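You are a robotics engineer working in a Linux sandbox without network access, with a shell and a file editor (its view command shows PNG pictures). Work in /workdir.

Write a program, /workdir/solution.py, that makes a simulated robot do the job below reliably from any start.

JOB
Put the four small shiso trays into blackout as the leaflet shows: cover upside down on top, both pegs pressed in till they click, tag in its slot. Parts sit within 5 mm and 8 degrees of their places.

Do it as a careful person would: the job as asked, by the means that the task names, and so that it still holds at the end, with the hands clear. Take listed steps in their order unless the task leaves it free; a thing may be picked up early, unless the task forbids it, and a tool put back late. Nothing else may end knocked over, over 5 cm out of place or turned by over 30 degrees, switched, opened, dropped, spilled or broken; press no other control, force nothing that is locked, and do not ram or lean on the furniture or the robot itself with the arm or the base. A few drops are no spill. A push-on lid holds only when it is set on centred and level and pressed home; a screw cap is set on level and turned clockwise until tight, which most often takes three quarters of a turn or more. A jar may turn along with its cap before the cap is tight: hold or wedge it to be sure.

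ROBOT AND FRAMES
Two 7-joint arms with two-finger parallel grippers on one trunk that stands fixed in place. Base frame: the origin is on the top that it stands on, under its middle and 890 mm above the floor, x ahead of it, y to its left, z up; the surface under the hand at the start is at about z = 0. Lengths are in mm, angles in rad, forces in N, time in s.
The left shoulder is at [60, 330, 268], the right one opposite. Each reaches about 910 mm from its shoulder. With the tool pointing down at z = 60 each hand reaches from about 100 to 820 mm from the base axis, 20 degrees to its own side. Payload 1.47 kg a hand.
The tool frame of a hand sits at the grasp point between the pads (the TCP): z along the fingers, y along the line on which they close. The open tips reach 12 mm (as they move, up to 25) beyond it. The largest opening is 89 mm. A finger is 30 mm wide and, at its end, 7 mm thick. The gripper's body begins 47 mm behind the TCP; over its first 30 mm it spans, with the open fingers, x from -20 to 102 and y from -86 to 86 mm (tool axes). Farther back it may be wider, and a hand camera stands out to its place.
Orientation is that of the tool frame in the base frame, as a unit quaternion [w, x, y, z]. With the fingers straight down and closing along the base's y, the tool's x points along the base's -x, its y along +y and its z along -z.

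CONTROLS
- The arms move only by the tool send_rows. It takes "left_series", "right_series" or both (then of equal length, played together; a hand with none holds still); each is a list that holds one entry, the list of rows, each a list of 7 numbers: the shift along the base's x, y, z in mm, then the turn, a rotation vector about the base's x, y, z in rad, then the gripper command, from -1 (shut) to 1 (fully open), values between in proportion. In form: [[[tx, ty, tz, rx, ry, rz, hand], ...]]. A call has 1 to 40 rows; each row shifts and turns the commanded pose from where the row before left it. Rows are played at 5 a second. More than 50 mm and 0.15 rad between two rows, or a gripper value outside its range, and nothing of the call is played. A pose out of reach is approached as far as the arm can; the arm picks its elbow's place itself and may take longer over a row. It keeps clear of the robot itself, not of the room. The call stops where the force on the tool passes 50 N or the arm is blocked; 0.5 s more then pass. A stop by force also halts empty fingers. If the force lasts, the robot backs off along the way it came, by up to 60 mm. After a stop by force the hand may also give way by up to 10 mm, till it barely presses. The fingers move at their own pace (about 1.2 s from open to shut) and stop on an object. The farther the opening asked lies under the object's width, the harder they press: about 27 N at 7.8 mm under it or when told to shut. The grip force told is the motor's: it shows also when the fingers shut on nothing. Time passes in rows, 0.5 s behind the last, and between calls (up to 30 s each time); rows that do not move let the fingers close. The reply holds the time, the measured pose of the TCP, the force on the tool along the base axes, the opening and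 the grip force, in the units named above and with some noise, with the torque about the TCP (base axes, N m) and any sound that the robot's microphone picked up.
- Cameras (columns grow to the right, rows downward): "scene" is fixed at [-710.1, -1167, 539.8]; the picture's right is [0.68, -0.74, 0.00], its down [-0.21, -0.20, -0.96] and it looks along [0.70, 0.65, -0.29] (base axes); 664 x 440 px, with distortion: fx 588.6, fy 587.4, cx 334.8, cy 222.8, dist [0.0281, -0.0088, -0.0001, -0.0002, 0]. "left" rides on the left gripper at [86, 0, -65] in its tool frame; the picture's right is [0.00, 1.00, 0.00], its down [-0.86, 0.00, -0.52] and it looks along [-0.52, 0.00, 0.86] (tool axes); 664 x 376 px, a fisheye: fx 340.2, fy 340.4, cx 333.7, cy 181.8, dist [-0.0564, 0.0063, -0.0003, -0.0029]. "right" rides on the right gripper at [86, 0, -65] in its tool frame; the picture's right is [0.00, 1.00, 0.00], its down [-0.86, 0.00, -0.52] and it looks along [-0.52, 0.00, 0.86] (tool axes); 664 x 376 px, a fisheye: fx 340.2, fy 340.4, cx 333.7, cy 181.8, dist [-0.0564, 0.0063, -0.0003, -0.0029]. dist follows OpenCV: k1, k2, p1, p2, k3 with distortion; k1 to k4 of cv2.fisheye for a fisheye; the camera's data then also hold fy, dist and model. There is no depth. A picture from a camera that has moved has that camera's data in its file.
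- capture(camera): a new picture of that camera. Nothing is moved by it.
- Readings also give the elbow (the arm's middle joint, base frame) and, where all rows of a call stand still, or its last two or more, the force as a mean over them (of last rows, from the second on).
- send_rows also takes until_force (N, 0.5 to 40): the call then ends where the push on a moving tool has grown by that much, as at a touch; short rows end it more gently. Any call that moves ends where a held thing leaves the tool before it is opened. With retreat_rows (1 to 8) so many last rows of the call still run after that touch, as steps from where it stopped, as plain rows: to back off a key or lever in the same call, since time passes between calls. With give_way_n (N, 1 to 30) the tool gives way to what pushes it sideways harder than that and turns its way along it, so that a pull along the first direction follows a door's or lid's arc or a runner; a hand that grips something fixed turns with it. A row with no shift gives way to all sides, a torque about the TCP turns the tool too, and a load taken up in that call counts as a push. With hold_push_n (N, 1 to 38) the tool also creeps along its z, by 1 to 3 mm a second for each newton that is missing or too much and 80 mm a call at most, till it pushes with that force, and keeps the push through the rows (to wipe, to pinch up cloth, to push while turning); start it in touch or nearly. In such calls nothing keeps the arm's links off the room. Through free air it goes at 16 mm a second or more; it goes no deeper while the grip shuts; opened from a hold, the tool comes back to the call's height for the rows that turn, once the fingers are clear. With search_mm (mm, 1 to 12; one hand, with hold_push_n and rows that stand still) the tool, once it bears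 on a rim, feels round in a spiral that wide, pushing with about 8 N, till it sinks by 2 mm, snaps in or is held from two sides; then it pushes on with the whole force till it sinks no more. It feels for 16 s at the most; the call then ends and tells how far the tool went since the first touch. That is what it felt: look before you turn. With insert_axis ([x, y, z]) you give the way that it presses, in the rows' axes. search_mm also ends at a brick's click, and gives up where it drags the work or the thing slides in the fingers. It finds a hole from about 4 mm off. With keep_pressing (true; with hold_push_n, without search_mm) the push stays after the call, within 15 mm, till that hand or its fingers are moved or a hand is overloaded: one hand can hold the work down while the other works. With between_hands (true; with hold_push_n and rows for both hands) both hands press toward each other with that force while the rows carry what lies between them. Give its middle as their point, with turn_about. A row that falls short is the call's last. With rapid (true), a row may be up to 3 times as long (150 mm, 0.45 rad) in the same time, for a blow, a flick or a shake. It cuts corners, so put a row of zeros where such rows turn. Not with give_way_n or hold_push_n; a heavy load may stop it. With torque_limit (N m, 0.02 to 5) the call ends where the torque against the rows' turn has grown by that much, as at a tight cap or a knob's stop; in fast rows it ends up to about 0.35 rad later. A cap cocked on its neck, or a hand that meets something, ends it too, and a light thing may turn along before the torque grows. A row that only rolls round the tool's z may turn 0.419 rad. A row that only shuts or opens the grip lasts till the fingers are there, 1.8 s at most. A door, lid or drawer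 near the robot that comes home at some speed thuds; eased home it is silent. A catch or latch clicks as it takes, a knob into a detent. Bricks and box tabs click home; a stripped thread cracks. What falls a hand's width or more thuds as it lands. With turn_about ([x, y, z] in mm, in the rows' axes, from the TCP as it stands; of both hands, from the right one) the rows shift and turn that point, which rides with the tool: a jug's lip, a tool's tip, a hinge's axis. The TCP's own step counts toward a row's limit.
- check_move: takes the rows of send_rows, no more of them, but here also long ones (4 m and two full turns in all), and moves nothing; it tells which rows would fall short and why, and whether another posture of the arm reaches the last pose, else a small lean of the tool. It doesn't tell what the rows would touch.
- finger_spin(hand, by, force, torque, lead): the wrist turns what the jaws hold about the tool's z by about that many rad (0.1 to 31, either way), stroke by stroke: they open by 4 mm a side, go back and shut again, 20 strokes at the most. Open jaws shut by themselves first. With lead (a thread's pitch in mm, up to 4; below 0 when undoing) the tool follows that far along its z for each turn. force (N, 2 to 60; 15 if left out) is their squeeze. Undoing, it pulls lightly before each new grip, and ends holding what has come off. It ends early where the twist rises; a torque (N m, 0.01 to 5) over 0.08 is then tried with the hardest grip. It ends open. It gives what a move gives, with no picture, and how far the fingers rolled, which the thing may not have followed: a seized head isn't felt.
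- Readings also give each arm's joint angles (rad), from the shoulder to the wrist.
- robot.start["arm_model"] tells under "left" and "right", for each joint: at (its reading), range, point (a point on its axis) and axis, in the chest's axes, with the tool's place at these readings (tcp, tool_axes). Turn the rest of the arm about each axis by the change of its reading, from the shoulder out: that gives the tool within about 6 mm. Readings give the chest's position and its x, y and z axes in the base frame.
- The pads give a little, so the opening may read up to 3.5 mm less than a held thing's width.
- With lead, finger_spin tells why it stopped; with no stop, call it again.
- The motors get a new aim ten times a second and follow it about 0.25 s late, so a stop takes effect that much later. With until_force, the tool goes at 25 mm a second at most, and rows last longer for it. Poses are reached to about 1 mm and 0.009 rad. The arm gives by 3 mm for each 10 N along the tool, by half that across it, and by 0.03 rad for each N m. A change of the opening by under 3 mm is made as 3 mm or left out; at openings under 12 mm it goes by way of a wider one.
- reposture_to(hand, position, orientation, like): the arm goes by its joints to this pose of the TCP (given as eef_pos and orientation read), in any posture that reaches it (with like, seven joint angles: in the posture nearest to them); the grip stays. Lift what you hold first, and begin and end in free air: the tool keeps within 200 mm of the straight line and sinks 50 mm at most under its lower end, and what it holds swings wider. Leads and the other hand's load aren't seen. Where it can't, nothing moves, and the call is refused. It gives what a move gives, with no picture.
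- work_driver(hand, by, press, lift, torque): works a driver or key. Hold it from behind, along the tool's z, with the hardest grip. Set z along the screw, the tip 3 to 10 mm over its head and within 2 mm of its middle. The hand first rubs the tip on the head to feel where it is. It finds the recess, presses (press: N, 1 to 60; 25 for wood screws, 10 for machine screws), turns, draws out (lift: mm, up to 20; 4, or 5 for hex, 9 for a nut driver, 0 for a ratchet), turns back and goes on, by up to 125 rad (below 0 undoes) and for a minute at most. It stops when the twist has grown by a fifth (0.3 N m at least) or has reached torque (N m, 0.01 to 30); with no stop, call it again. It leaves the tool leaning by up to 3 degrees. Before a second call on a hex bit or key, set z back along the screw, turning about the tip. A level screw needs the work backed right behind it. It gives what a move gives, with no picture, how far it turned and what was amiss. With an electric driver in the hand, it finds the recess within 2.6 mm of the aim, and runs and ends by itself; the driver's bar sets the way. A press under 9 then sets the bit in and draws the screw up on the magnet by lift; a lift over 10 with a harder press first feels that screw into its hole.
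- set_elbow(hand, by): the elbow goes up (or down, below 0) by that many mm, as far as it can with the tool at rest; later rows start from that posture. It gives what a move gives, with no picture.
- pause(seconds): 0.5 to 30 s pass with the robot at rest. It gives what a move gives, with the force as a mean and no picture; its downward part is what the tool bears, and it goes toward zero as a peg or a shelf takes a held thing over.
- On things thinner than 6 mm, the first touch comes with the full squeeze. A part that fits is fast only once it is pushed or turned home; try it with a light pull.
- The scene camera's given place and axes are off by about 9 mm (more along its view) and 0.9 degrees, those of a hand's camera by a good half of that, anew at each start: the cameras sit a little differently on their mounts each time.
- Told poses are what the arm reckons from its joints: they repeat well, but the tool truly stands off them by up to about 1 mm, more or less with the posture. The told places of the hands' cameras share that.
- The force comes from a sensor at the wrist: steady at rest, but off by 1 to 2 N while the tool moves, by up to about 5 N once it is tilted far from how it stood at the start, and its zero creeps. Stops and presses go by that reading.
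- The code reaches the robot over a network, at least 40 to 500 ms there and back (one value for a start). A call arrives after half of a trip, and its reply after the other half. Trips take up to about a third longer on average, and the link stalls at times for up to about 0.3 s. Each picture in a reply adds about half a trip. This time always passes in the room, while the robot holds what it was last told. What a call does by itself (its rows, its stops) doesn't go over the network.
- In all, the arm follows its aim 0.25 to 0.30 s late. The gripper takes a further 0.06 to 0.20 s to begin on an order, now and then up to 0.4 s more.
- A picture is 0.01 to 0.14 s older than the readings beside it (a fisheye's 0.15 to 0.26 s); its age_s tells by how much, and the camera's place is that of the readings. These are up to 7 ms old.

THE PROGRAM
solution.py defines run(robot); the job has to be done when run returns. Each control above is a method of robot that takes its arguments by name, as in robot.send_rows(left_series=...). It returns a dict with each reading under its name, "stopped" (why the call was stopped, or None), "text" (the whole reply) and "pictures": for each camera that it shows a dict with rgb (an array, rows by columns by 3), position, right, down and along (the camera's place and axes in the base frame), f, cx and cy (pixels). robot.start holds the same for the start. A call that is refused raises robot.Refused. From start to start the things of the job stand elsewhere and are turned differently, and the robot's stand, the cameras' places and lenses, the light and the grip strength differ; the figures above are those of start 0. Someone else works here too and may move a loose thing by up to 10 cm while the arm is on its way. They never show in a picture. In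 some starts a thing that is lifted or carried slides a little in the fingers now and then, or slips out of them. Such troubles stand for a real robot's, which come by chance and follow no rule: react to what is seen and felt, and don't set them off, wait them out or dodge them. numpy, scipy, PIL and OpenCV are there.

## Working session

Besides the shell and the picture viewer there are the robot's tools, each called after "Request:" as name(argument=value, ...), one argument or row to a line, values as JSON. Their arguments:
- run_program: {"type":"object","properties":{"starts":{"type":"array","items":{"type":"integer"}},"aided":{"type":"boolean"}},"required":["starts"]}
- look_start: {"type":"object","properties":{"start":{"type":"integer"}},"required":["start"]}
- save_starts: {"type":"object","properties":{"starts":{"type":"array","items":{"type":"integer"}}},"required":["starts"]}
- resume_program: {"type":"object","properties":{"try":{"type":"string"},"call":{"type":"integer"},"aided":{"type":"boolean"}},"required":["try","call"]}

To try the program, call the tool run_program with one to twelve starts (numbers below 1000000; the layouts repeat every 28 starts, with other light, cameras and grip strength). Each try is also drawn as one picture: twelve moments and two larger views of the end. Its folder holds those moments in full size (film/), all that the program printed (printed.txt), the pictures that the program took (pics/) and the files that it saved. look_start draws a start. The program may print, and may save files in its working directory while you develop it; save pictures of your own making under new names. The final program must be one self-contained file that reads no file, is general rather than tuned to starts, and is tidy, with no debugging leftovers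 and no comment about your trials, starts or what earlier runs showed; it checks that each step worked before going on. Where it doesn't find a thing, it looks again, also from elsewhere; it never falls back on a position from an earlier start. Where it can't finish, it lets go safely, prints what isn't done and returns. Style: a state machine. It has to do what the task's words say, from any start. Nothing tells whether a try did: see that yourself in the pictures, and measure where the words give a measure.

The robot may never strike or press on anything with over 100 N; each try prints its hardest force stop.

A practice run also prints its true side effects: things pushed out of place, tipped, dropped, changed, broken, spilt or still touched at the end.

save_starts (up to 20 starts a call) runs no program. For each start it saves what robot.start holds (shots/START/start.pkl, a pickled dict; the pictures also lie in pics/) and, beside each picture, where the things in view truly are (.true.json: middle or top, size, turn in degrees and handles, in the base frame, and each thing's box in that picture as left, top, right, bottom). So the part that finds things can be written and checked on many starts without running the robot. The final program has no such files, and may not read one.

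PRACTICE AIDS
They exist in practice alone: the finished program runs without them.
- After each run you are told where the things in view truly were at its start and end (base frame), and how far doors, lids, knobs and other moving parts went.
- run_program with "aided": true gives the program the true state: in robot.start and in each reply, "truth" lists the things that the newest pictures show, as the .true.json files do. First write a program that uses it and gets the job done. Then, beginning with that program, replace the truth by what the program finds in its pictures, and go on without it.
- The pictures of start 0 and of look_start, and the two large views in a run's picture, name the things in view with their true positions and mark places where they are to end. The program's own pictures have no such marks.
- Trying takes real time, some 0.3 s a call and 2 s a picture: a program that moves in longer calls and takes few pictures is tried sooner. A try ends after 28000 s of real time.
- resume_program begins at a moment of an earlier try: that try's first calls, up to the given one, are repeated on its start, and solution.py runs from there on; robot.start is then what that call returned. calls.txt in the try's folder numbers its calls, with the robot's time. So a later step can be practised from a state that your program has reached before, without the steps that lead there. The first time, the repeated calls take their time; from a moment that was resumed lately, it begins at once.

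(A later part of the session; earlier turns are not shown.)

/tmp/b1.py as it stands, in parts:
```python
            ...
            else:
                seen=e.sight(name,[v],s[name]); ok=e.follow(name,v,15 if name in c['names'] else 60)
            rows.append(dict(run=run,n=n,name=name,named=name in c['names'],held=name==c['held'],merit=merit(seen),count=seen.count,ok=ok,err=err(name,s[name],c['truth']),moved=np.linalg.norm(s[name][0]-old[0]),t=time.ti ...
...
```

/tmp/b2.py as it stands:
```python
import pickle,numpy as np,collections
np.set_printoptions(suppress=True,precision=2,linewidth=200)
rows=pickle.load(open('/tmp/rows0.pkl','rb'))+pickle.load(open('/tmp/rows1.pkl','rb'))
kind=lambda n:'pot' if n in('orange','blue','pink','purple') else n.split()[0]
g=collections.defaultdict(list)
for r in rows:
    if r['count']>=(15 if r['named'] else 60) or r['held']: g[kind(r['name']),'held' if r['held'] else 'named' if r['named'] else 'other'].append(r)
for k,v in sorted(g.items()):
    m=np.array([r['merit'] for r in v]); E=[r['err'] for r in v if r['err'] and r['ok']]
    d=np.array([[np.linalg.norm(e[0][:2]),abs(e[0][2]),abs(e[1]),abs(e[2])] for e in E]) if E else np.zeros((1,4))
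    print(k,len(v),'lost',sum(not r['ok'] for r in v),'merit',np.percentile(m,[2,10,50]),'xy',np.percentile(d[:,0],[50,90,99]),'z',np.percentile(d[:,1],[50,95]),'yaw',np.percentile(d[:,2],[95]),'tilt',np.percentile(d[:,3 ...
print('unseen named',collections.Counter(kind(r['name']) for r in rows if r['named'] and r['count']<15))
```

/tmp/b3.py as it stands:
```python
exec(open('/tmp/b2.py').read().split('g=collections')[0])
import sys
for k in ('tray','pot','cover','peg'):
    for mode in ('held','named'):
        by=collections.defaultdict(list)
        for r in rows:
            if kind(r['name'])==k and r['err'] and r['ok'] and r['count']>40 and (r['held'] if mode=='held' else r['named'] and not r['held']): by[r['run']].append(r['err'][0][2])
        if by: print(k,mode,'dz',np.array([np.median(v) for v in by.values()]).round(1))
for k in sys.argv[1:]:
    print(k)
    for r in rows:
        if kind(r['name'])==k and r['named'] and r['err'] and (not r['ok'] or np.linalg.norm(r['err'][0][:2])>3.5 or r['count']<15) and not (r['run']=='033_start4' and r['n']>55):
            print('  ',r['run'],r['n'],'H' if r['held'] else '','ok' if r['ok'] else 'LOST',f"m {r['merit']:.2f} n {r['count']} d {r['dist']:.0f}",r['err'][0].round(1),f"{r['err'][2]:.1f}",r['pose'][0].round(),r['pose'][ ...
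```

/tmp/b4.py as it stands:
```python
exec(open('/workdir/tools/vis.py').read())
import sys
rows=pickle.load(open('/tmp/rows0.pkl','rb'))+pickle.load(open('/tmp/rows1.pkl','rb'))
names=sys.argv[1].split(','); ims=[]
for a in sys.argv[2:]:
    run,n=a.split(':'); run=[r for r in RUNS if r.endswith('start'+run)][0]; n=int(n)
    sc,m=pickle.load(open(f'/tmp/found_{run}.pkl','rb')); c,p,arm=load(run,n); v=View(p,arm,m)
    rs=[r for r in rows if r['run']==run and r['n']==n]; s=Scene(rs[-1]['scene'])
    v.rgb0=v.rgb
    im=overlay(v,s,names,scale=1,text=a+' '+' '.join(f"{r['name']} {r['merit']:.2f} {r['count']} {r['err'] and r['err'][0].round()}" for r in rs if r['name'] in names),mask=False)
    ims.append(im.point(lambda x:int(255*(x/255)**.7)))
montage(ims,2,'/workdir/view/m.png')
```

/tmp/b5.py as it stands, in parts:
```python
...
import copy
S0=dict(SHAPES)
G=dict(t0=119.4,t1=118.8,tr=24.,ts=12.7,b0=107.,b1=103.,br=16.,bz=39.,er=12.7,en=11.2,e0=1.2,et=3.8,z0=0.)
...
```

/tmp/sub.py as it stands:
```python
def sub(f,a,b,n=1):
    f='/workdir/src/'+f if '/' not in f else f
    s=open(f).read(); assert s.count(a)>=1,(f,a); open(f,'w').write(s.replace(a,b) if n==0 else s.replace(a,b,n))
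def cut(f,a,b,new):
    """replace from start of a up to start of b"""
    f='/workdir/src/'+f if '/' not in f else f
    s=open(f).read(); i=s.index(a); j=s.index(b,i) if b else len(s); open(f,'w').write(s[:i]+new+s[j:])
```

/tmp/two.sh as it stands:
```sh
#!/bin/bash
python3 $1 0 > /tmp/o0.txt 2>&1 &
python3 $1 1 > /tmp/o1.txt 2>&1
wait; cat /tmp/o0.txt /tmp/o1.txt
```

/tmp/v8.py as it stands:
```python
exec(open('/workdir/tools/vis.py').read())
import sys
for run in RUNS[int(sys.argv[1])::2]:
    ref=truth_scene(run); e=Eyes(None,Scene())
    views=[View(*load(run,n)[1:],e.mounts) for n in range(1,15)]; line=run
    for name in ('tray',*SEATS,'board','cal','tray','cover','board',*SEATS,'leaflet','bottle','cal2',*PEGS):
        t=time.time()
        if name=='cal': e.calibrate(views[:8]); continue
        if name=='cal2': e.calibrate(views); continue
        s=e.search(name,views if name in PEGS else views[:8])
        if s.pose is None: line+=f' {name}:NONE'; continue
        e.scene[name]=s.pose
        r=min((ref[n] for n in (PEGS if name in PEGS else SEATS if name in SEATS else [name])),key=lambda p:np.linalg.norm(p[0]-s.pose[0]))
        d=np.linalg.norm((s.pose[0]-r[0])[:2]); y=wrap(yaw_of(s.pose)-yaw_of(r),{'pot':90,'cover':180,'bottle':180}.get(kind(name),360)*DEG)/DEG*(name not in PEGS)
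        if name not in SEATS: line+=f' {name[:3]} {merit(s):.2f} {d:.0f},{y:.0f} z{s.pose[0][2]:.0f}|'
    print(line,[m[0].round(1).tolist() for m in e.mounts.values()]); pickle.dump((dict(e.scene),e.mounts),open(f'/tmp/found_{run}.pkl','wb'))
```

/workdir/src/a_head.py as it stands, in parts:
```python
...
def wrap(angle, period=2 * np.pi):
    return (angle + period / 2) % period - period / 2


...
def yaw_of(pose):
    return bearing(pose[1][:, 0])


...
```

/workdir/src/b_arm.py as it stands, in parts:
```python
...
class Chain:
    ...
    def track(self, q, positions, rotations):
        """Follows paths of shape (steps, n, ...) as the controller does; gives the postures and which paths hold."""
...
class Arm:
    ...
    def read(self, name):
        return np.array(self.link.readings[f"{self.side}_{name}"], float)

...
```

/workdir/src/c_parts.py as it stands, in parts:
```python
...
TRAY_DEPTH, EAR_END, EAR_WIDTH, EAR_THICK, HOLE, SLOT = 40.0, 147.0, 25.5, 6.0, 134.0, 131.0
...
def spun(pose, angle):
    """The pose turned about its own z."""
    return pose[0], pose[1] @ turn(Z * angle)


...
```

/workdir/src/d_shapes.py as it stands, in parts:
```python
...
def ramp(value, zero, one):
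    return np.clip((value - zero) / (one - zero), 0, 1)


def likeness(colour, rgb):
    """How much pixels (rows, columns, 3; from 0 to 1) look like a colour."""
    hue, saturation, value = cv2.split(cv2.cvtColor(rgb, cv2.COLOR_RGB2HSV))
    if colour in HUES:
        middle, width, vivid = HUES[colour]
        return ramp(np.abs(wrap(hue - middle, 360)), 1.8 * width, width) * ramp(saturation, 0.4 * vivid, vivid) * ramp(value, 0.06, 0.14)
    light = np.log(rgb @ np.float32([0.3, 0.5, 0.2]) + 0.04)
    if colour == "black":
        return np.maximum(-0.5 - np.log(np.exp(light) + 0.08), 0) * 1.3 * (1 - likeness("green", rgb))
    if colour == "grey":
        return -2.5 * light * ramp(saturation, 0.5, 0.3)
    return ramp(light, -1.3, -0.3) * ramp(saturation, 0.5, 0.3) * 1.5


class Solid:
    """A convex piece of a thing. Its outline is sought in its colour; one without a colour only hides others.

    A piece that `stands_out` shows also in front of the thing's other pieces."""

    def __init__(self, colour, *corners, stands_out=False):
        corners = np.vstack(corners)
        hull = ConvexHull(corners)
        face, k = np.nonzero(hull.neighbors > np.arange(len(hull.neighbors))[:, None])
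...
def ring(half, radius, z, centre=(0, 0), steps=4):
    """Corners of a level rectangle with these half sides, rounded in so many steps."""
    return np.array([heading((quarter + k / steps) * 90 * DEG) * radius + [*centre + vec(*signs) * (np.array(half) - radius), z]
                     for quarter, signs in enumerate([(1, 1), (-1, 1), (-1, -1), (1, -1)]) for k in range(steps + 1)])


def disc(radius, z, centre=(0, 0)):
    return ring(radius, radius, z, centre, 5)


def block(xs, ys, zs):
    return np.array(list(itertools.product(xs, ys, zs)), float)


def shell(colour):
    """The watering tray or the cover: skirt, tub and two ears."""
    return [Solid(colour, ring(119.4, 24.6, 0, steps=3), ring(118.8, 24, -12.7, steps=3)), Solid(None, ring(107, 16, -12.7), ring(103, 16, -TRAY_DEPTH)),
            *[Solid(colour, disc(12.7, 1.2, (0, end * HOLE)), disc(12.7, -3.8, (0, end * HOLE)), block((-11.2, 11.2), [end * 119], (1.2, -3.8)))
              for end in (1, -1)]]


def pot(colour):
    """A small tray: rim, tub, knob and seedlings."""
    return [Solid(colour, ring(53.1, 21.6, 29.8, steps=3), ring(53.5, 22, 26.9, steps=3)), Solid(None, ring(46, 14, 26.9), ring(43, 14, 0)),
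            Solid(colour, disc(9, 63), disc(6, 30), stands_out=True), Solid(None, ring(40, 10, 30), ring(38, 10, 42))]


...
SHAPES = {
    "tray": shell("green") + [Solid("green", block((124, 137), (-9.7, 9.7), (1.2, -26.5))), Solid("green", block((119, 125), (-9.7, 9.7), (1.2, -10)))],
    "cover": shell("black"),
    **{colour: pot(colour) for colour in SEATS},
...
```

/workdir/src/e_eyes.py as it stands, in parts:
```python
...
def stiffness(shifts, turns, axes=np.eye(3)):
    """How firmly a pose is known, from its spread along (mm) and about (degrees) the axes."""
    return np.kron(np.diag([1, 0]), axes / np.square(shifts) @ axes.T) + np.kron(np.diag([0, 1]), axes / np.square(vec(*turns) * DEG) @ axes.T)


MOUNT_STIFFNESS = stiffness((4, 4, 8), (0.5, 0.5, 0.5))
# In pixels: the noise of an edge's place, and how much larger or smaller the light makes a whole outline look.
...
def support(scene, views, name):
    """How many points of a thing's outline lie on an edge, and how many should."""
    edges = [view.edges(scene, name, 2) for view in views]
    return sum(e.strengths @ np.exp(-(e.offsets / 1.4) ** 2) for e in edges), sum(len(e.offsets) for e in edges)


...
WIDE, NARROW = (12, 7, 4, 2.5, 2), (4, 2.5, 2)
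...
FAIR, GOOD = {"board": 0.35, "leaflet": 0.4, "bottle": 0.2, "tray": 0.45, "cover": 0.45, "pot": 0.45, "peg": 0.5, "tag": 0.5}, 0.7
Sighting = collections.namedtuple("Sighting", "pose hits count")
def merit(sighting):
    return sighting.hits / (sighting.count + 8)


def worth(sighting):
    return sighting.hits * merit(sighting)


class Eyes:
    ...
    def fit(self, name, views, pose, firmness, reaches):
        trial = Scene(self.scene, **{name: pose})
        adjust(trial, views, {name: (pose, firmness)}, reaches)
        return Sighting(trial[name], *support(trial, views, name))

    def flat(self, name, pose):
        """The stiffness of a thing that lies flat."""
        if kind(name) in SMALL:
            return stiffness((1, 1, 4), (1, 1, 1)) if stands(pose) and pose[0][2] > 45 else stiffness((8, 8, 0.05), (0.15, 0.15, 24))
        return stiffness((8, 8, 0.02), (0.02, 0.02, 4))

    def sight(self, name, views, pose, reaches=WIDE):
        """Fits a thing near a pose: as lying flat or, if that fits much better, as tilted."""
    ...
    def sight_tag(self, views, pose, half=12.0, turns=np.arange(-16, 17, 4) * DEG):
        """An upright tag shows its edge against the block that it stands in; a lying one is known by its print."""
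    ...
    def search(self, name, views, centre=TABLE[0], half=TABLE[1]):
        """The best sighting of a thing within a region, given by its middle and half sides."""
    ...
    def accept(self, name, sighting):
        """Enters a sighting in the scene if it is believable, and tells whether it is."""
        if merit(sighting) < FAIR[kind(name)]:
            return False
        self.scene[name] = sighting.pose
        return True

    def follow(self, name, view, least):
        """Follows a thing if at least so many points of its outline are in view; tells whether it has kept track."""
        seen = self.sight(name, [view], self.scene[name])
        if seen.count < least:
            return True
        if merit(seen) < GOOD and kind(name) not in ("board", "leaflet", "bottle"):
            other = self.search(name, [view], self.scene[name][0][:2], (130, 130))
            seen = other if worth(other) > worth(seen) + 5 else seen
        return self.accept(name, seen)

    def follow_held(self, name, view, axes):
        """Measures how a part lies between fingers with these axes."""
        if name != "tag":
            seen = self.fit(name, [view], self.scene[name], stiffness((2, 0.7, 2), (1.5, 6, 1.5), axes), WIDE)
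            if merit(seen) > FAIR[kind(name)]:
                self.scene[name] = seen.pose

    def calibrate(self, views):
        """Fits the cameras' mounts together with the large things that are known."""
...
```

```bash
cd /workdir && sed -i 's/^S0=dict(SHAPES)/exec(open("\/workdir\/src\/d_shapes.py").read().split("def shell")[1].join(["def shell",""])); S0=dict(SHAPES)/' /tmp/b5.py && /tmp/two.sh /tmp/b5.py
```

```text
96
cover {'t0': 119.15, 't1': 119.68, 'tr': 24.44, 'ts': 12.26, 'b0': 108.54, 'b1': 102.96, 'br': 9.86, 'bz': 38.44, 'er': 12.76, 'en': 10.88, 'e0': 0.32, 'et': 5.44, 'z0': -0.54} {0: [9496.0, -0.0, 0.26], 1: [4382.0, -0.09, 0.52], 3: [1689.0, -0.05, 0.32], 2: [1362.0, -0.08, 0.34]}
{'t0': 0.06, 't1': 0.05, 'tr': 0.13, 'ts': 0.09, 'b0': 0.15, 'b1': 0.09, 'br': 0.32, 'bz': 0.09, 'er': 0.03, 'en': 0.08, 'e0': 0.09, 'et': 0.13, 'z0': 0.08}
186
tray {'t0': 119.43, 't1': 119.57, 'tr': 24.79, 'ts': 12.3, 'b0': 110.5, 'b1': 107.18, 'br': 21.57, 'bz': 34.49, 'er': 12.75, 'en': 11.03, 'e0': 0.87, 'et': 5.01, 'z0': -0.05} {0: [13458.0, 0.02, 0.18], 3: [2116.0, 0.02, 0.22], 4: [2355.0, 0.11, 0.24], 5: [321.0, 0.12, 0.2], 2: [2644.0, 0.03, 0.24], 1: [2558.0, -0.05, 0.72]}
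{'t0': 0.04, 't1': 0.04, 'tr': 0.1, 'ts': 0.11, 'b0': 0.47, 'b1': 0.13, 'br': 0.4, 'bz': 0.16, 'er': 0.03, 'en': 0.06, 'e0': 0.08, 'et': 0.11, 'z0': 0.07}
```

```bash
cd /workdir && python3 - <<'E'
exec(open('/tmp/sub.py').read())
cut('d_shapes.py','def shell(','def pot(','''def shell(colour, tub):
    """The watering tray or the cover: skirt, tub and two ears."""
    return [Solid(colour, ring(119.4, 24.5, 0, steps=3), ring(119.6, 24.7, -12.3, steps=3)),
            Solid(tub, ring(108.5, 13, -12.3, steps=3), ring(103, 11, -38.5, steps=3)),
            *[Solid(colour, disc(12.75, 0.6, (0, end * HOLE)), disc(12.75, -5.2, (0, end * HOLE)), block((-11, 11), [end * 119], (0.6, -5.2)))
              for end in (1, -1)]]


''')
sub('d_shapes.py','shell("green") +','shell("green", None) +'); sub('d_shapes.py','shell("black")','shell("black", "black")')
cut('d_shapes.py','    light = np.log(rgb','class Solid','''    light = rgb @ np.float32([0.3, 0.5, 0.2])
    if colour == "black":
        return np.maximum(-0.5 - np.log(light + 0.12), 0) * 1.3 * (1 - likeness("green", rgb))
    if colour == "grey":
        return -2.5 * np.log(light + 0.04) * ramp(saturation, 0.5, 0.3)
    return ramp(np.log(light + 0.04), -1.3, -0.3) * ramp(saturation, 0.5, 0.3) * 1.5


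''')
E
/tmp/two.sh /tmp/v8.py | cut -c1-220; /tmp/two.sh /tmp/b1.py; python3 /tmp/b2.py; python3 /tmp/b3.py cover tray | tail -n +7
```

```text
033_start0 tra 0.35 4,-1 z48| boa 0.30 5,-0 z8| tra 0.92 1,-0 z48| cov 0.79 1,0 z48| boa 0.69 1,-0 z8| lea 0.57 4,0 z0| bot 0.73 2,-10 z0| peg 0.84 1,-0 z17| peg 0.84 1,0 z17| [[2.8, -1.5, 1.7], [-3.6, -3.7, -1.2]]
033_start2 tra 0.35 3,-0 z48| boa 0.20 3,180 z8| tra 0.92 1,0 z48| cov 0.82 1,0 z48| boa 0.73 0,0 z8| lea 0.59 3,-0 z0| bot 0.72 0,-10 z0| peg 0.83 1,0 z29| peg 0.49 4,-0 z9| [[0.5, 1.2, 5.4], [-0.9, 3.9, -3.3]]
033_start4 tra 0.47 2,0 z48| boa 0.42 4,-0 z8| tra 0.93 1,0 z48| cov 0.79 1,-0 z48| boa 0.77 1,-0 z8| lea 0.65 1,-0 z0| bot 0.72 1,-10 z-0| peg 0.87 2,0 z17| peg 0.82 1,0 z29| [[-3.8, 2.9, -2.5], [-3.7, -1.3, -6.9]]
036_start6 tra 0.40 3,0 z48| boa 0.25 3,-1 z8| tra 0.90 1,0 z48| cov 0.80 1,-0 z48| boa 0.70 0,-0 z8| lea 0.67 3,-0 z0| bot 0.73 1,-10 z-0| peg 0.85 1,-0 z17| peg 0.82 0,0 z29| [[0.4, 1.9, -12.6], [1.3, 2.5, 1.4]]
036_start9 tra 0.38 4,0 z48| boa 0.26 5,-0 z8| tra 0.92 1,0 z48| cov 0.79 1,-0 z48| boa 0.69 1,0 z8| lea 0.53 3,-0 z0| bot 0.73 1,-10 z0| peg 0.83 1,0 z17| peg 0.82 1,-0 z29| [[5.1, 2.4, -0.6], [-2.2, 1.6, -3.1]]
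036_start12 tra 0.34 2,0 z48| boa 0.35 3,-0 z8| tra 0.89 0,0 z48| cov 0.85 1,-0 z48| boa 0.70 1,-0 z8| lea 0.65 3,0 z0| bot 0.71 2,-10 z-0| peg 0.82 2,-0 z17| peg 0.80 1,0 z29| [[2.4, -2.0, 5.3], [-5.3, -0.6, -5.2]]
036_start15 tra 0.54 6,-0 z48| boa 0.36 6,-1 z8| tra 0.92 1,-1 z48| cov 0.80 2,-1 z48| boa 0.69 1,-1 z8| lea 0.58 3,-0 z0| bot 0.72 1,-10 z-0| peg 0.86 1,-0 z17| peg 0.84 1,0 z29| [[-4.2, 4.7, -0.7], [1.8, 4.8, 0.9]]
033_start1 tra 0.24 9,-180 z48| boa 0.17 6,-0 z8| tra 0.92 1,-0 z48| cov 0.78 3,-0 z48| boa 0.66 2,-0 z8| lea 0.63 3,-0 z0| bot 0.68 2,-10 z-0| peg 0.82 2,0 z17| peg 0.84 1,-0 z17| [[-4.6, 2.3, 12.7], [-1.7, 6.4, 10.3]]
033_start3 tra 0.29 9,0 z48| boa 0.27 7,1 z8| tra 0.92 1,0 z48| cov 0.83 1,-0 z48| boa 0.69 1,0 z8| lea 0.62 5,0 z0| bot 0.71 1,-10 z-0| peg 0.85 0,0 z29| peg 0.82 0,0 z29| [[2.9, -0.1, 7.5], [-6.9, -1.7, 3.4]]
033_start5 tra 0.35 6,-0 z48| boa 0.28 6,0 z8| tra 0.88 1,0 z48| cov 0.80 1,0 z45| boa 0.67 1,0 z8| lea 0.57 4,-0 z0| bot 0.69 2,-10 z0| peg 0.82 1,0 z17| peg 0.77 1,-0 z17| [[6.2, -1.1, 4.7], [2.3, -2.1, 1.3]]
036_start7 tra 0.44 4,-1 z48| boa 0.17 4,180 z8| tra 0.89 1,-0 z48| cov 0.70 1,-0 z48| boa 0.75 1,-0 z8| lea 0.54 4,0 z0| bot 0.67 3,-10 z-0| peg 0.90 1,-0 z17| peg 0.76 1,0 z17| [[0.6, -1.1, -0.9], [1.1, 4.8, 6.9]]
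036_start10 tra 0.42 1,-0 z48| boa 0.34 5,-0 z8| tra 0.93 0,0 z48| cov 0.80 0,-0 z48| boa 0.67 0,-0 z8| lea 0.63 3,-0 z0| bot 0.69 1,-10 z-0| peg 0.88 0,0 z17| peg 0.85 1,0 z17| [[1.8, -3.2, -3.0], [0.0, -2.0, 7.0]]
036_start14 tra 0.38 6,0 z48| boa 0.34 6,0 z8| tra 0.89 1,-0 z48| cov 0.77 2,-0 z48| boa 0.69 1,0 z8| lea 0.55 3,0 z0| bot 0.77 1,-10 z0| peg 0.81 1,0 z17| peg 0.82 1,0 z29| [[-1.5, 3.2, 5.2], [0.5, 3.4, -10.9]]
('board', 'named') 1 lost 0 merit [0.68 0.68 0.68] xy [0.64 0.64 0.64] z [0. 0.] yaw [0.08] tilt [0.01] t 0.04
('board', 'other') 316 lost 13 merit [0.29 0.43 0.65] xy [0.99 2.09 3.42] z [0. 0.] yaw [0.47] tilt [0.01] t 0.04
('bottle', 'other') 1 lost 0 merit [0.62 0.62 0.62] xy [0. 0. 0.] z [0. 0.] yaw [0.] tilt [0.] t 0.02
('cover', 'named') 123 lost 8 merit [0.27 0.4  0.62] xy [0.89 3.05 7.03] z [0.   2.42] yaw [1.67] tilt [1.71] t 0.61
('cover', 'other') 168 lost 4 merit [0.24 0.53 0.71] xy [ 1.48  5.63 23.06] z [0.11 2.96] yaw [1.83] tilt [2.79] t 0.41
('leaflet', 'other') 116 lost 12 merit [0.33 0.4  0.59] xy [0. 0. 0.] z [0. 0.] yaw [0.] tilt [0.] t 0.03
('peg', 'held') 25 lost 0 merit [0.3  0.61 0.73] xy [1.29 2.25 2.71] z [0.54 1.94] yaw [0.] tilt [3.69] t 0.02
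('peg', 'named') 156 lost 9 merit [0.15 0.29 0.78] xy [1.22 4.37 6.01] z [0.84 7.96] yaw [0.] tilt [2.3] t 0.21
('peg', 'other') 7 lost 0 merit [0.16 0.16 0.2 ] xy [0.87 1.68 2.06] z [0. 0.] yaw [0.] tilt [1.4] t 0.32
('pot', 'held') 59 lost 0 merit [0.73 0.79 0.83] xy [0.64 1.02 1.36] z [0.31 0.78] yaw [0.48] tilt [0.79] t 0.02
('pot', 'named') 185 lost 0 merit [0.2  0.62 0.71] xy [0.64 1.28 2.06] z [0.5 0.7] yaw [0.6] tilt [0.45] t 0.13
('pot', 'other') 75 lost 0 merit [0.64 0.73 0.8 ] xy [0.76 1.45 2.14] z [0.5 0.5] yaw [0.65] tilt [0.] t 0.06
('tag', 'held') 7 lost 0 merit [0.   0.   0.16] xy [0.65 1.45 1.75] z [0.65 7.17] yaw [0.38] tilt [1.9] t 0.00
('tag', 'named') 53 lost 25 merit [0.   0.   0.26] xy [  0.99  35.4  551.08] z [ 0.15 71.93] yaw [0.24] tilt [0.02] t 0.32
('tag', 'other') 119 lost 18 merit [0.18 0.35 0.88] xy [  0.74   2.15 436.47] z [ 0.05 27.5 ] yaw [0.36] tilt [90.] t 0.19
('tray', 'named') 228 lost 6 merit [0.37 0.64 0.82] xy [0.78 1.41 2.34] z [0. 0.] yaw [0.54] tilt [0.] t 0.06
('tray', 'other') 89 lost 5 merit [0.11 0.7  0.81] xy [1.02 2.05 5.46] z [0. 0.] yaw [0.52] tilt [0.] t 0.05
unseen named Counter({'peg': 8, 'tag': 7, 'tray': 5})
cover
   033_start0 41  LOST m 0.09 n 193 d 276 [ 41.2 -52.4   1.2] -14.0 [ 335. -191.   48.] -1.0
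   033_start0 47  LOST m 0.26 n 132 d 157 [ 0.3 -0.3 -0. ] -14.0 [ 294. -139.   47.] -1.0
   033_start0 48  ok m 0.51 n 268 d 331 [ 4.2  1.4 -2.5] -1.7 [ 299. -142.   45.] -0.98
   033_start0 52  ok m 0.52 n 271 d 330 [ 3.8  0.9 -2.4] -1.7 [ 299. -142.   45.] -0.98
   033_start0 53  LOST m 0.28 n 131 d 157 [-0.4  0.1  0.1] -14.0 [ 294. -139.   47.] -1.0
   033_start2 47  ok m 0.53 n 196 d 335 [ 4.2 -2.6 -0.7] 0.8 [ 338. -125.   47.] -1.0
   036_start6 30  LOST m 0.40 n 227 d 250 [0. 0. 0.] 0.0 [ 320. -503.   48.] 1.0
   036_start6 31  ok m 0.59 n 234 d 340 [5.4 3.2 0.3] 1.9 [ 303. -116.   48.] -1.0
   036_start9 36  ok m 0.56 n 207 d 331 [ 1.7 -6.9 -1.7] 1.9 [ 334. -187.   46.] -1.0
   036_start12 33  ok m 0.66 n 179 d 333 [ 3.  -7.4 -3. ] 1.1 [ 248. -123.   45.] -1.0
   036_start15 28  LOST m 0.37 n 227 d 251 [0. 0. 0.] 0.0 [ 293. -509.   48.] 1.0
   036_start15 37  ok m 0.51 n 181 d 249 [-1.4 -6.6  2.9] 1.7 [ 337. -181.   51.] -1.0
   036_start15 38  LOST m 0.43 n 208 d 253 [ 0.7 -0.2  0.1] 0.0 [ 338. -174.   48.] -1.0
   033_start1 29  ok m 0.46 n 235 d 318 [-0.   5.3 -0.3] 1.8 [ 331. -173.   48.] -1.0
   033_start1 50  ok m 0.50 n 192 d 320 [ 2.3 -2.7  0. ] 0.0 [ 344. -182.   48.] -1.0
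   033_start5 31  ok m 0.62 n 241 d 325 [ 2.1  6.3 -0.4] 1.2 [ 311. -202.   48.] -1.0
   036_start7 30  LOST m 0.31 n 215 d 244 [ 0.  0. -0.] 0.0 [ 287. -300.   48.] 1.0
   036_start7 31  LOST m 0.40 n 203 d 319 [3.2 1.9 5.5] 0.3 [263.  56.  53.] -1.0
tray
   033_start4 51  ok m 0.58 n 12 d 182 [-1.  -0.7 -0.2] 0.0 [317. -67.  48.] 1.0
   033_start4 52  ok m 0.00 n 10 d 179 [-0.   0.5 -0.1] 0.0 [317. -66.  48.] 1.0
   036_start6 35  ok m 0.49 n 82 d 289 [  4.3 -16.3  -0. ] 0.0 [ 293. -110.   48.] 1.0
   036_start6 47  ok m 0.00 n 0 d 249 [-0.4  0.1  0.1] 0.0 [ 294. -110.   48.] 1.0
   036_start9 36  LOST m 0.32 n 122 d 333 [-0.   0.3  0.1] 0.0 [ 340. -180.   48.] 1.0
   036_start9 40  LOST m 0.20 n 20 d 179 [-0.1  0.1 -0.4] 0.0 [ 341. -181.   48.] 1.0
   036_start9 47  ok m 0.48 n 14 d 218 [0.4 1.2 0. ] 0.0 [ 342. -180.   48.] 1.0
   036_start12 33  LOST m 0.34 n 124 d 335 [-0.5  1.5  0. ] 0.0 [ 246. -128.   48.] 1.0
   036_start12 37  LOST m 0.40 n 52 d 276 [ 0.2 -0.5 -0.3] 0.0 [ 247. -129.   48.] 1.0
   036_start15 38  LOST m 0.30 n 74 d 253 [-0.8  0.4 -0.2] 0.0 [ 336. -174.   48.] 1.0
   033_start3 42  LOST m 0.30 n 19 d 237 [-1.2 -0.8 -0. ] 0.0 [ 341. -180.   48.] 1.0
   036_start7 36  ok m 0.00 n 0 d 191 [ 1.1 -0.1 -0.1] 0.0 [270.  59.  48.] 1.0
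```

```bash
cd /workdir && python3 /tmp/b4.py cover,tray 6:30 7:30 9:36 12:33 1:29 5:31 6:35 15:38
```

```text
(no output)
```

View /workdir/view/m.png

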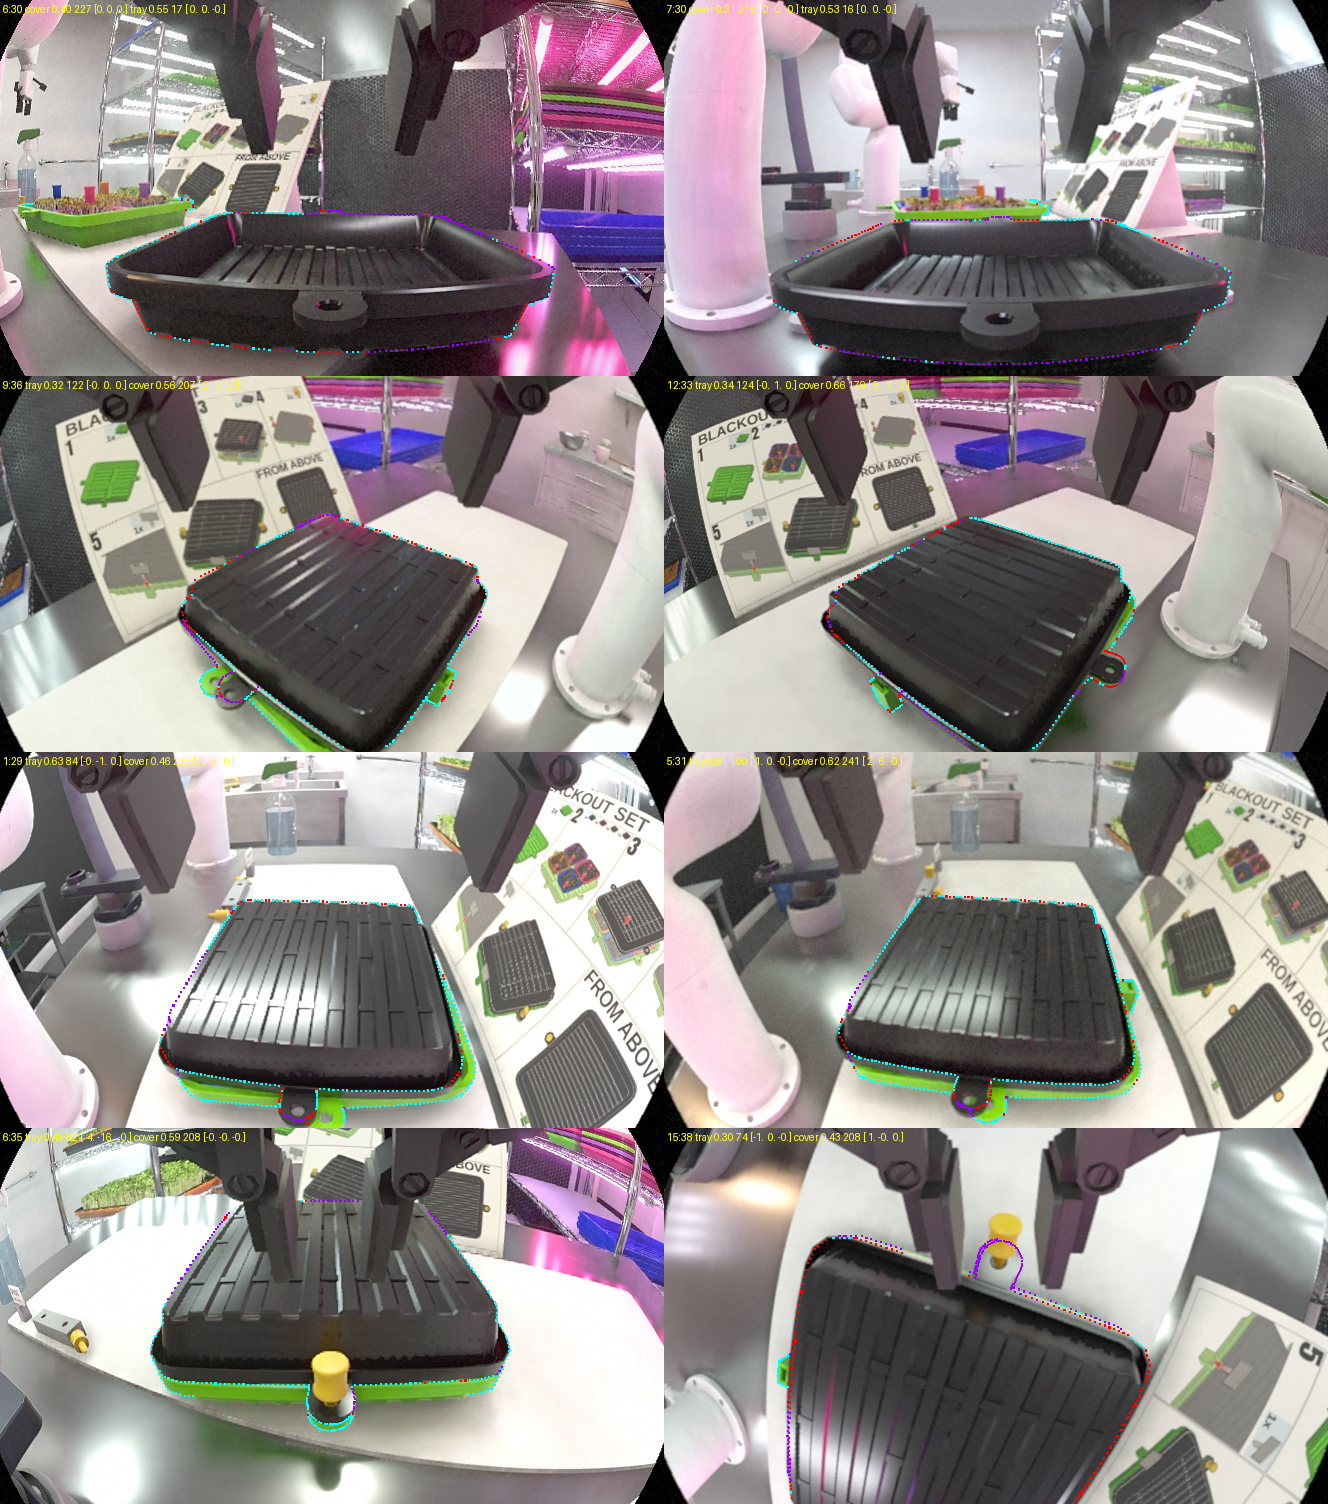

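```bash
cd /workdir && python3 - <<'E'
exec(open('/tmp/sub.py').read())
sub('d_shapes.py','''np.maximum(-0.5 - np.log(light + 0.12), 0) * 1.3 * (1 - likeness("green", rgb))''','''-1.2 * np.log(light + 0.12) - 1.5 * likeness("green", rgb)''')
cut('e_eyes.py','    def follow(self','    def follow_held','''    def follow(self, name, view, least):
        """Follows a thing if at least so many points of its outline are in view; tells whether it has kept track.

        It takes clear signs to give up the place at which the thing was last seen."""
        pose = self.scene[name]
        seen = self.sight_tag([view], pose) if name == "tag" else self.fit(name, [view], pose, self.flat(name, pose) + STEADY, NARROW)
        if seen.count < least:
            return True
        rivals = (lambda: self.sight(name, [view], pose), lambda: self.search(name, [view], pose[0][:2], (130, 130)))
        for rival in rivals[:1 if kind(name) in ("board", "leaflet", "bottle") else 2]:
            if merit(seen) < GOOD:
                other = rival()
                seen = other if worth(other) > 1.3 * worth(seen) + 5 and merit(other) > FAIR[kind(name)] else seen
        if name == "tray":
            seen = seen._replace(pose=spun(seen.pose, np.round(wrap(yaw_of(pose) - yaw_of(seen.pose)) / np.pi) * np.pi))
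        return self.accept(name, seen) or merit(seen) > 0.6 * FAIR[kind(name)]

''')
sub('e_eyes.py','''MOUNT_STIFFNESS = stiffness((4, 4, 8), (0.5, 0.5, 0.5))''','''MOUNT_STIFFNESS, STEADY = stiffness((4, 4, 8), (0.5, 0.5, 0.5)), stiffness((1.5, 1.5, 3), (10, 10, 10))''')
s=open('/tmp/b1.py').read().replace("seen=e.sight(name,[v],s[name]); ok=e.follow(name,v,15 if name in c['names'] else 60)","ok=e.follow(name,v,15 if name in c['names'] else 60); seen=e.sight_tag([v],s[name]) if name=='tag' else Sighting(s[name],*support(s,[v],name))")
open('/tmp/b1.py','w').write(s)
E
/tmp/two.sh /tmp/v8.py | cut -c1-220; /tmp/two.sh /tmp/b1.py; python3 /tmp/b2.py; python3 /tmp/b3.py cover tray peg pot| tail -n +7
```

```text
033_start0 tra 0.35 4,-1 z48| boa 0.30 5,-0 z8| tra 0.92 1,-0 z48| cov 0.81 1,0 z48| boa 0.69 1,-0 z8| lea 0.57 4,0 z0| bot 0.73 2,-10 z0| peg 0.84 1,-0 z17| peg 0.84 1,0 z17| [[2.8, -1.5, 1.7], [-3.6, -3.7, -1.2]]
033_start2 tra 0.35 3,-0 z48| boa 0.20 3,180 z8| tra 0.92 1,0 z48| cov 0.83 1,0 z48| boa 0.73 0,0 z8| lea 0.59 3,-0 z0| bot 0.72 0,-10 z0| peg 0.83 1,0 z29| peg 0.49 4,-0 z9| [[0.5, 1.2, 5.4], [-0.9, 3.8, -3.3]]
033_start4 tra 0.47 2,0 z48| boa 0.42 4,-0 z8| tra 0.93 1,0 z48| cov 0.84 1,-0 z48| boa 0.77 1,-0 z8| lea 0.65 1,-0 z0| bot 0.72 1,-10 z-0| peg 0.87 2,0 z17| peg 0.84 1,0 z29| [[-3.8, 2.9, -2.5], [-3.7, -1.2, -6.9]]
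036_start6 tra 0.40 3,0 z48| boa 0.25 3,-1 z8| tra 0.90 1,0 z48| cov 0.83 1,-0 z48| boa 0.69 0,-0 z8| lea 0.67 3,-0 z0| bot 0.73 1,-10 z-0| peg 0.85 1,-0 z17| peg 0.82 0,0 z29| [[0.4, 1.9, -12.6], [1.3, 2.5, 1.4]]
036_start9 tra 0.38 4,0 z48| boa 0.26 5,-0 z8| tra 0.92 1,0 z48| cov 0.84 1,-0 z48| boa 0.69 1,0 z8| lea 0.53 3,-0 z0| bot 0.73 1,-10 z0| peg 0.83 1,0 z17| peg 0.82 1,-0 z29| [[5.1, 2.5, -0.6], [-2.2, 1.6, -3.1]]
036_start12 tra 0.34 2,0 z48| boa 0.35 3,-0 z8| tra 0.89 0,0 z48| cov 0.87 1,-0 z48| boa 0.70 1,-0 z8| lea 0.65 3,0 z0| bot 0.71 2,-10 z-0| peg 0.82 1,0 z17| peg 0.80 1,0 z29| [[2.4, -2.0, 5.3], [-5.3, -0.6, -5.2]]
036_start15 tra 0.54 6,-0 z48| boa 0.36 6,-1 z8| tra 0.92 1,-1 z48| cov 0.82 2,-1 z48| boa 0.69 1,-1 z8| lea 0.58 3,-0 z0| bot 0.72 1,-10 z-0| peg 0.86 1,-0 z17| peg 0.84 1,0 z29| [[-4.2, 4.7, -0.7], [1.8, 4.8, 0.9]]
033_start1 tra 0.24 9,-180 z48| boa 0.17 6,-0 z8| tra 0.92 1,-0 z48| cov 0.83 3,-0 z48| boa 0.66 2,-0 z8| lea 0.63 3,-0 z0| bot 0.68 2,-10 z-0| peg 0.82 2,0 z17| peg 0.84 1,-0 z17| [[-4.6, 2.3, 12.7], [-1.7, 6.4, 10.3]]
033_start3 tra 0.29 9,0 z48| boa 0.27 7,1 z8| tra 0.92 1,0 z48| cov 0.85 1,-0 z48| boa 0.69 1,0 z8| lea 0.62 5,0 z0| bot 0.71 1,-10 z-0| peg 0.85 0,0 z29| peg 0.82 0,0 z29| [[2.9, -0.1, 7.5], [-6.9, -1.7, 3.4]]
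033_start5 tra 0.35 6,-0 z48| boa 0.28 6,0 z8| tra 0.88 1,0 z48| cov 0.83 1,0 z45| boa 0.67 1,0 z8| lea 0.57 4,-0 z0| bot 0.69 2,-10 z0| peg 0.82 1,0 z17| peg 0.86 1,0 z18| [[6.2, -1.1, 4.7], [2.3, -2.1, 1.3]]
036_start7 tra 0.44 4,-1 z48| boa 0.17 4,180 z8| tra 0.89 1,-0 z48| cov 0.75 1,-0 z48| boa 0.75 1,-0 z8| lea 0.54 4,0 z0| bot 0.67 3,-10 z-0| peg 0.90 1,-0 z17| peg 0.76 1,0 z17| [[0.6, -1.1, -0.9], [1.1, 4.8, 6.9]]
036_start10 tra 0.42 1,-0 z48| boa 0.34 5,-0 z8| tra 0.93 0,0 z48| cov 0.83 0,-0 z48| boa 0.67 0,-0 z8| lea 0.63 3,-0 z0| bot 0.69 1,-10 z-0| peg 0.88 0,0 z17| peg 0.85 1,0 z17| [[1.8, -3.1, -3.0], [0.0, -2.0, 7.0]]
036_start14 tra 0.38 6,0 z48| boa 0.34 6,0 z8| tra 0.89 1,-0 z48| cov 0.77 2,-0 z48| boa 0.69 1,0 z8| lea 0.55 3,0 z0| bot 0.77 1,-10 z0| peg 0.81 1,0 z17| peg 0.82 1,0 z29| [[-1.5, 3.2, 5.2], [0.5, 3.4, -10.9]]
('board', 'named') 1 lost 0 merit [0.69 0.69 0.69] xy [0.66 0.66 0.66] z [0. 0.] yaw [0.05] tilt [0.01] t 0.03
('board', 'other') 316 lost 5 merit [0.22 0.43 0.65] xy [0.83 1.57 1.99] z [0. 0.] yaw [0.46] tilt [0.02] t 0.03
('bottle', 'other') 1 lost 0 merit [0.63 0.63 0.63] xy [0. 0. 0.] z [0. 0.] yaw [0.] tilt [0.] t 0.02
('cover', 'named') 123 lost 2 merit [0.16 0.55 0.73] xy [0.85 1.96 7.86] z [0.18 1.39] yaw [1.86] tilt [0.89] t 0.34
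('cover', 'other') 171 lost 1 merit [0.32 0.56 0.72] xy [ 0.96  2.18 29.15] z [0.12 1.35] yaw [1.02] tilt [1.17] t 0.26
('leaflet', 'other') 116 lost 1 merit [0.14 0.22 0.57] xy [0. 0. 0.] z [0. 0.] yaw [0.] tilt [0.] t 0.02
('peg', 'held') 25 lost 0 merit [0.3  0.61 0.73] xy [1.3  2.29 2.72] z [0.56 1.93] yaw [0.] tilt [3.69] t 0.02
('peg', 'named') 156 lost 9 merit [0.03 0.59 0.78] xy [0.94 4.25 5.98] z [0.29 7.36] yaw [0.] tilt [2.45] t 0.20
('peg', 'other') 6 lost 0 merit [0.69 0.74 0.81] xy [0.78 1.56 2.05] z [0. 0.] yaw [0.] tilt [1.5] t 0.22
('pot', 'held') 59 lost 0 merit [0.73 0.79 0.83] xy [0.64 1.02 1.36] z [0.31 0.78] yaw [0.5] tilt [0.8] t 0.02
('pot', 'named') 185 lost 0 merit [0.57 0.63 0.71] xy [0.69 1.35 2.11] z [0.34 0.97] yaw [0.79] tilt [0.47] t 0.10
('pot', 'other') 76 lost 0 merit [0.64 0.72 0.79] xy [0.72 1.41 1.87] z [0. 0.] yaw [0.73] tilt [0.] t 0.02
('tag', 'held') 7 lost 0 merit [0.   0.   0.16] xy [0.65 1.45 1.75] z [0.65 7.17] yaw [0.38] tilt [1.9] t 0.00
('tag', 'named') 53 lost 26 merit [0.   0.   0.44] xy [  1.06   1.94 551.09] z [ 0.1  62.22] yaw [0.24] tilt [0.01] t 0.31
('tag', 'other') 119 lost 9 merit [0.2  0.39 0.88] xy [  0.64   1.26 381.51] z [0.05 0.13] yaw [0.52] tilt [0.02] t 0.19
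('tray', 'named') 229 lost 1 merit [0.3  0.64 0.82] xy [0.74 1.32 1.92] z [0.1 0.3] yaw [0.52] tilt [0.] t 0.04
('tray', 'other') 92 lost 3 merit [0.02 0.7  0.81] xy [0.95 1.87 5.51] z [0.12 0.38] yaw [0.75] tilt [0.] t 0.02
unseen named Counter({'peg': 8, 'tag': 7, 'tray': 4})
cover
   033_start0 41  ok m 0.02 n 223 d 276 [ 41.2 -52.4   1.2] -14.0 [ 335. -191.   48.] -1.0
   033_start0 45  LOST m 0.02 n 138 d 157 [ 0.  -0.7 -0.2] -14.0 [ 294. -140.   47.] -1.0
   033_start0 47  LOST m 0.01 n 135 d 157 [ 0.3 -0.3 -0. ] -14.0 [ 294. -139.   47.] -1.0
   033_start0 49  ok m 0.63 n 117 d 157 [ 3.8  0.7 -0.9] -1.2 [ 300. -142.   47.] -0.98
   033_start0 57  ok m 0.55 n 131 d 157 [ 7.1  0.6 -0.2] -1.7 [ 303. -142.   47.] -0.98
   036_start12 33  ok m 0.67 n 179 d 333 [ 3.  -7.4 -3. ] 1.1 [ 248. -123.   45.] -1.0
   036_start15 38  ok m 0.64 n 204 d 253 [-1.1 -6.4  4.1] 1.7 [ 337. -180.   52.] -1.0
tray
   033_start4 51  ok m 0.18 n 11 d 182 [-1.  -0.7 -0.2] 0.0 [317. -67.  48.] 1.0
   033_start4 52  ok m 0.00 n 10 d 179 [-0.   0.5 -0.1] 0.0 [317. -66.  48.] 1.0
   036_start6 47  ok m 0.00 n 0 d 249 [-0.4  0.1  0.1] 0.0 [ 294. -110.   48.] 1.0
   036_start9 40  LOST m 0.01 n 28 d 179 [-0.1  0.1 -0.4] 0.0 [ 341. -181.   48.] 1.0
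   036_start7 36  ok m 0.00 n 0 d 191 [ 1.1 -0.1 -0.1] 0.0 [270.  59.  48.] 1.0
peg
   033_start2 34  ok m 0.81 n 56 d 190 [-2.7 -3.1  7.4] 0.0 [ 329. -260.   61.] 1.0
   033_start2 40  ok m 0.80 n 83 d 142 [0.6 4.5 1.5] -0.3 [337.  17.  63.] 1.0
   033_start2 47  ok m 0.49 n 8 d 417 [ 0.1 -0.1  0.2] 0.3 [ 332. -257.   54.] 1.0
   033_start4 43  ok m 0.84 n 56 d 191 [-3.7 -1.8  6.6] 0.3 [181. -87.  61.] 1.0
   036_start6 37  ok m 0.72 n 63 d 159 [ 4.3 12.7  1.9] -1.2 [182. 128.  19.] -0.02
   036_start6 49  ok m 0.51 n 14 d 396 [-0.4 -0.1 -0. ] -0.6 [424. -74.  54.] 1.0
   036_start9 46  ok m 0.84 n 83 d 147 [0.7 5.5 2.1] -0.2 [343. -42.  64.] 1.0
   036_start12 37  ok m 0.80 n 70 d 162 [-4.6 -0.3  3.7] 0.2 [ 109. -141.   65.] 1.0
   036_start12 43  ok m 0.83 n 85 d 138 [2.8 3.2 2.2] -0.0 [ 383. -113.   64.] 1.0
   036_start12 44  ok m 0.82 n 58 d 187 [ 3.6 -0.1  8.6] 0.4 [ 384. -116.   63.] 1.0
   036_start12 48  ok m 0.44 n 9 d 416 [0.4 1.2 0. ] 0.2 [ 380. -115.   54.] 1.0
   036_start15 33  ok m 0.76 n 63 d 180 [-1.1 -3.3  5.7] 1.5 [ 337. -311.   68.] 0.99
   036_start15 34  ok m 0.79 n 53 d 192 [-2.6 -3.7  8.5] -0.1 [ 334. -312.   63.] 1.0
   036_start15 38  LOST m 0.04 n 66 d 192 [ 1.2 -6.6  0.7] -45.7 [336. -38.  63.] 1.0
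   036_start15 39  LOST m 0.04 n 77 d 178 [ 0.9 -0.  -0. ] 44.0 [336. -31.  62.] 0.0
   036_start15 40  LOST m 0.02 n 44 d 330 [-0.7 -0.3 -0. ] 42.0 [335. -31.  62.] 0.0
   036_start15 41  LOST m 0.03 n 82 d 168 [ 0.3  0.2 -0.2] 42.0 [336. -31.  62.] 0.0
   036_start15 42  LOST m 0.03 n 72 d 191 [ 0.5 -0.4 -0.2] 42.0 [337. -31.  62.] 0.0
   036_start15 43  LOST m 0.03 n 82 d 168 [-0.5 -0.2  0.3] 42.0 [335. -31.  62.] 0.0
   036_start15 44  LOST m 0.02 n 71 d 192 [-0.7  0.1 -0.4] 42.0 [335. -31.  62.] 0.0
   036_start15 45  LOST m 0.06 n 82 d 168 [-0.   0.5 -0. ] 42.0 [336. -30.  62.] 0.0
   036_start15 46  LOST m 0.02 n 72 d 191 [-0.4  0.1  0.1] 42.0 [336. -31.  62.] 0.0
   033_start1 45  ok m 0.82 n 82 d 136 [1.4 4.2 2.8] 0.0 [343. -42.  64.] 1.0
   033_start1 50  ok m 0.53 n 11 d 406 [ 0.9 -0.9 -0.4] 0.2 [ 342. -315.   54.] 1.0
   033_start3 34  ok m 0.81 n 64 d 177 [ 0.6 -3.7  4.8] 1.1 [ 341. -317.   67.] 1.0
   033_start3 35  ok m 0.79 n 63 d 191 [ 1.  -3.5  6.6] 0.8 [ 341. -318.   66.] 1.0
   033_start3 36  ok m 0.81 n 58 d 185 [ 0.6 -3.4  6.4] 0.2 [ 342. -317.   60.] 1.0
   033_start3 40  ok m 0.84 n 60 d 183 [2.8 3.8 7.7] 1.2 [344. -41.  62.] 1.0
   033_start3 44  ok m 0.38 n 6 d 435 [ 0.9 -0.  -0. ] 0.4 [342. -45.  54.] 1.0
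   033_start5 35  ok m 0.76 n 69 d 179 [-0.1 -3.8  6.1] 0.7 [ 307. -347.   68.] 1.0
   033_start5 36  ok m 0.70 n 59 d 184 [-0.6 -5.   9.2] 0.6 [ 307. -348.   63.] 1.0
   033_start5 42  ok m 0.80 n 79 d 145 [0.6 6.1 1.4] -0.8 [324. -68.  62.] 1.0
   033_start5 43  ok m 0.69 n 59 d 184 [4.5 1.8 6.7] 0.9 [328. -72.  61.] 1.0
   033_start5 47  ok m 0.10 n 8 d 438 [ 0.3 -1.6  0.1] 0.3 [ 308. -344.   54.] 1.0
   033_start5 47  ok m 0.66 n 45 d 235 [0.1 4.3 4.1] 4.0 [323. -70.  58.] 1.0
   036_start7 41 H ok m 0.03 n 1 d 129 [ 0.  -0.2 -0.6] -3.8 [400.  89. 127.] 1.0
   036_start7 42  ok m 0.81 n 81 d 146 [3.6 4.4 1.9] -1.1 [404.  94.  64.] 1.0
   036_start7 43  ok m 0.81 n 55 d 193 [4.6 0.7 8.5] -0.1 [405.  91.  63.] 1.0
   036_start10 38  ok m 0.83 n 85 d 139 [-0.7  4.5  1.2] -0.8 [340. -40.  63.] 1.0
   036_start10 44  ok m 0.78 n 85 d 138 [ 0.1 -4.7  1.9] -0.3 [ 341. -319.   64.] 1.0
   036_start10 51  ok m 0.35 n 5 d 430 [-1.   0.5 -0.1] 0.3 [ 340. -314.   54.] 1.0
   036_start14 38  ok m 0.72 n 65 d 190 [ 0.1 -4.1  8.1] -1.2 [ 337. -267.   70.] 1.0
   036_start14 39  ok m 0.75 n 54 d 204 [ 1.6 -3.3  9.7] 1.0 [ 340. -267.   64.] 1.0
pot
```

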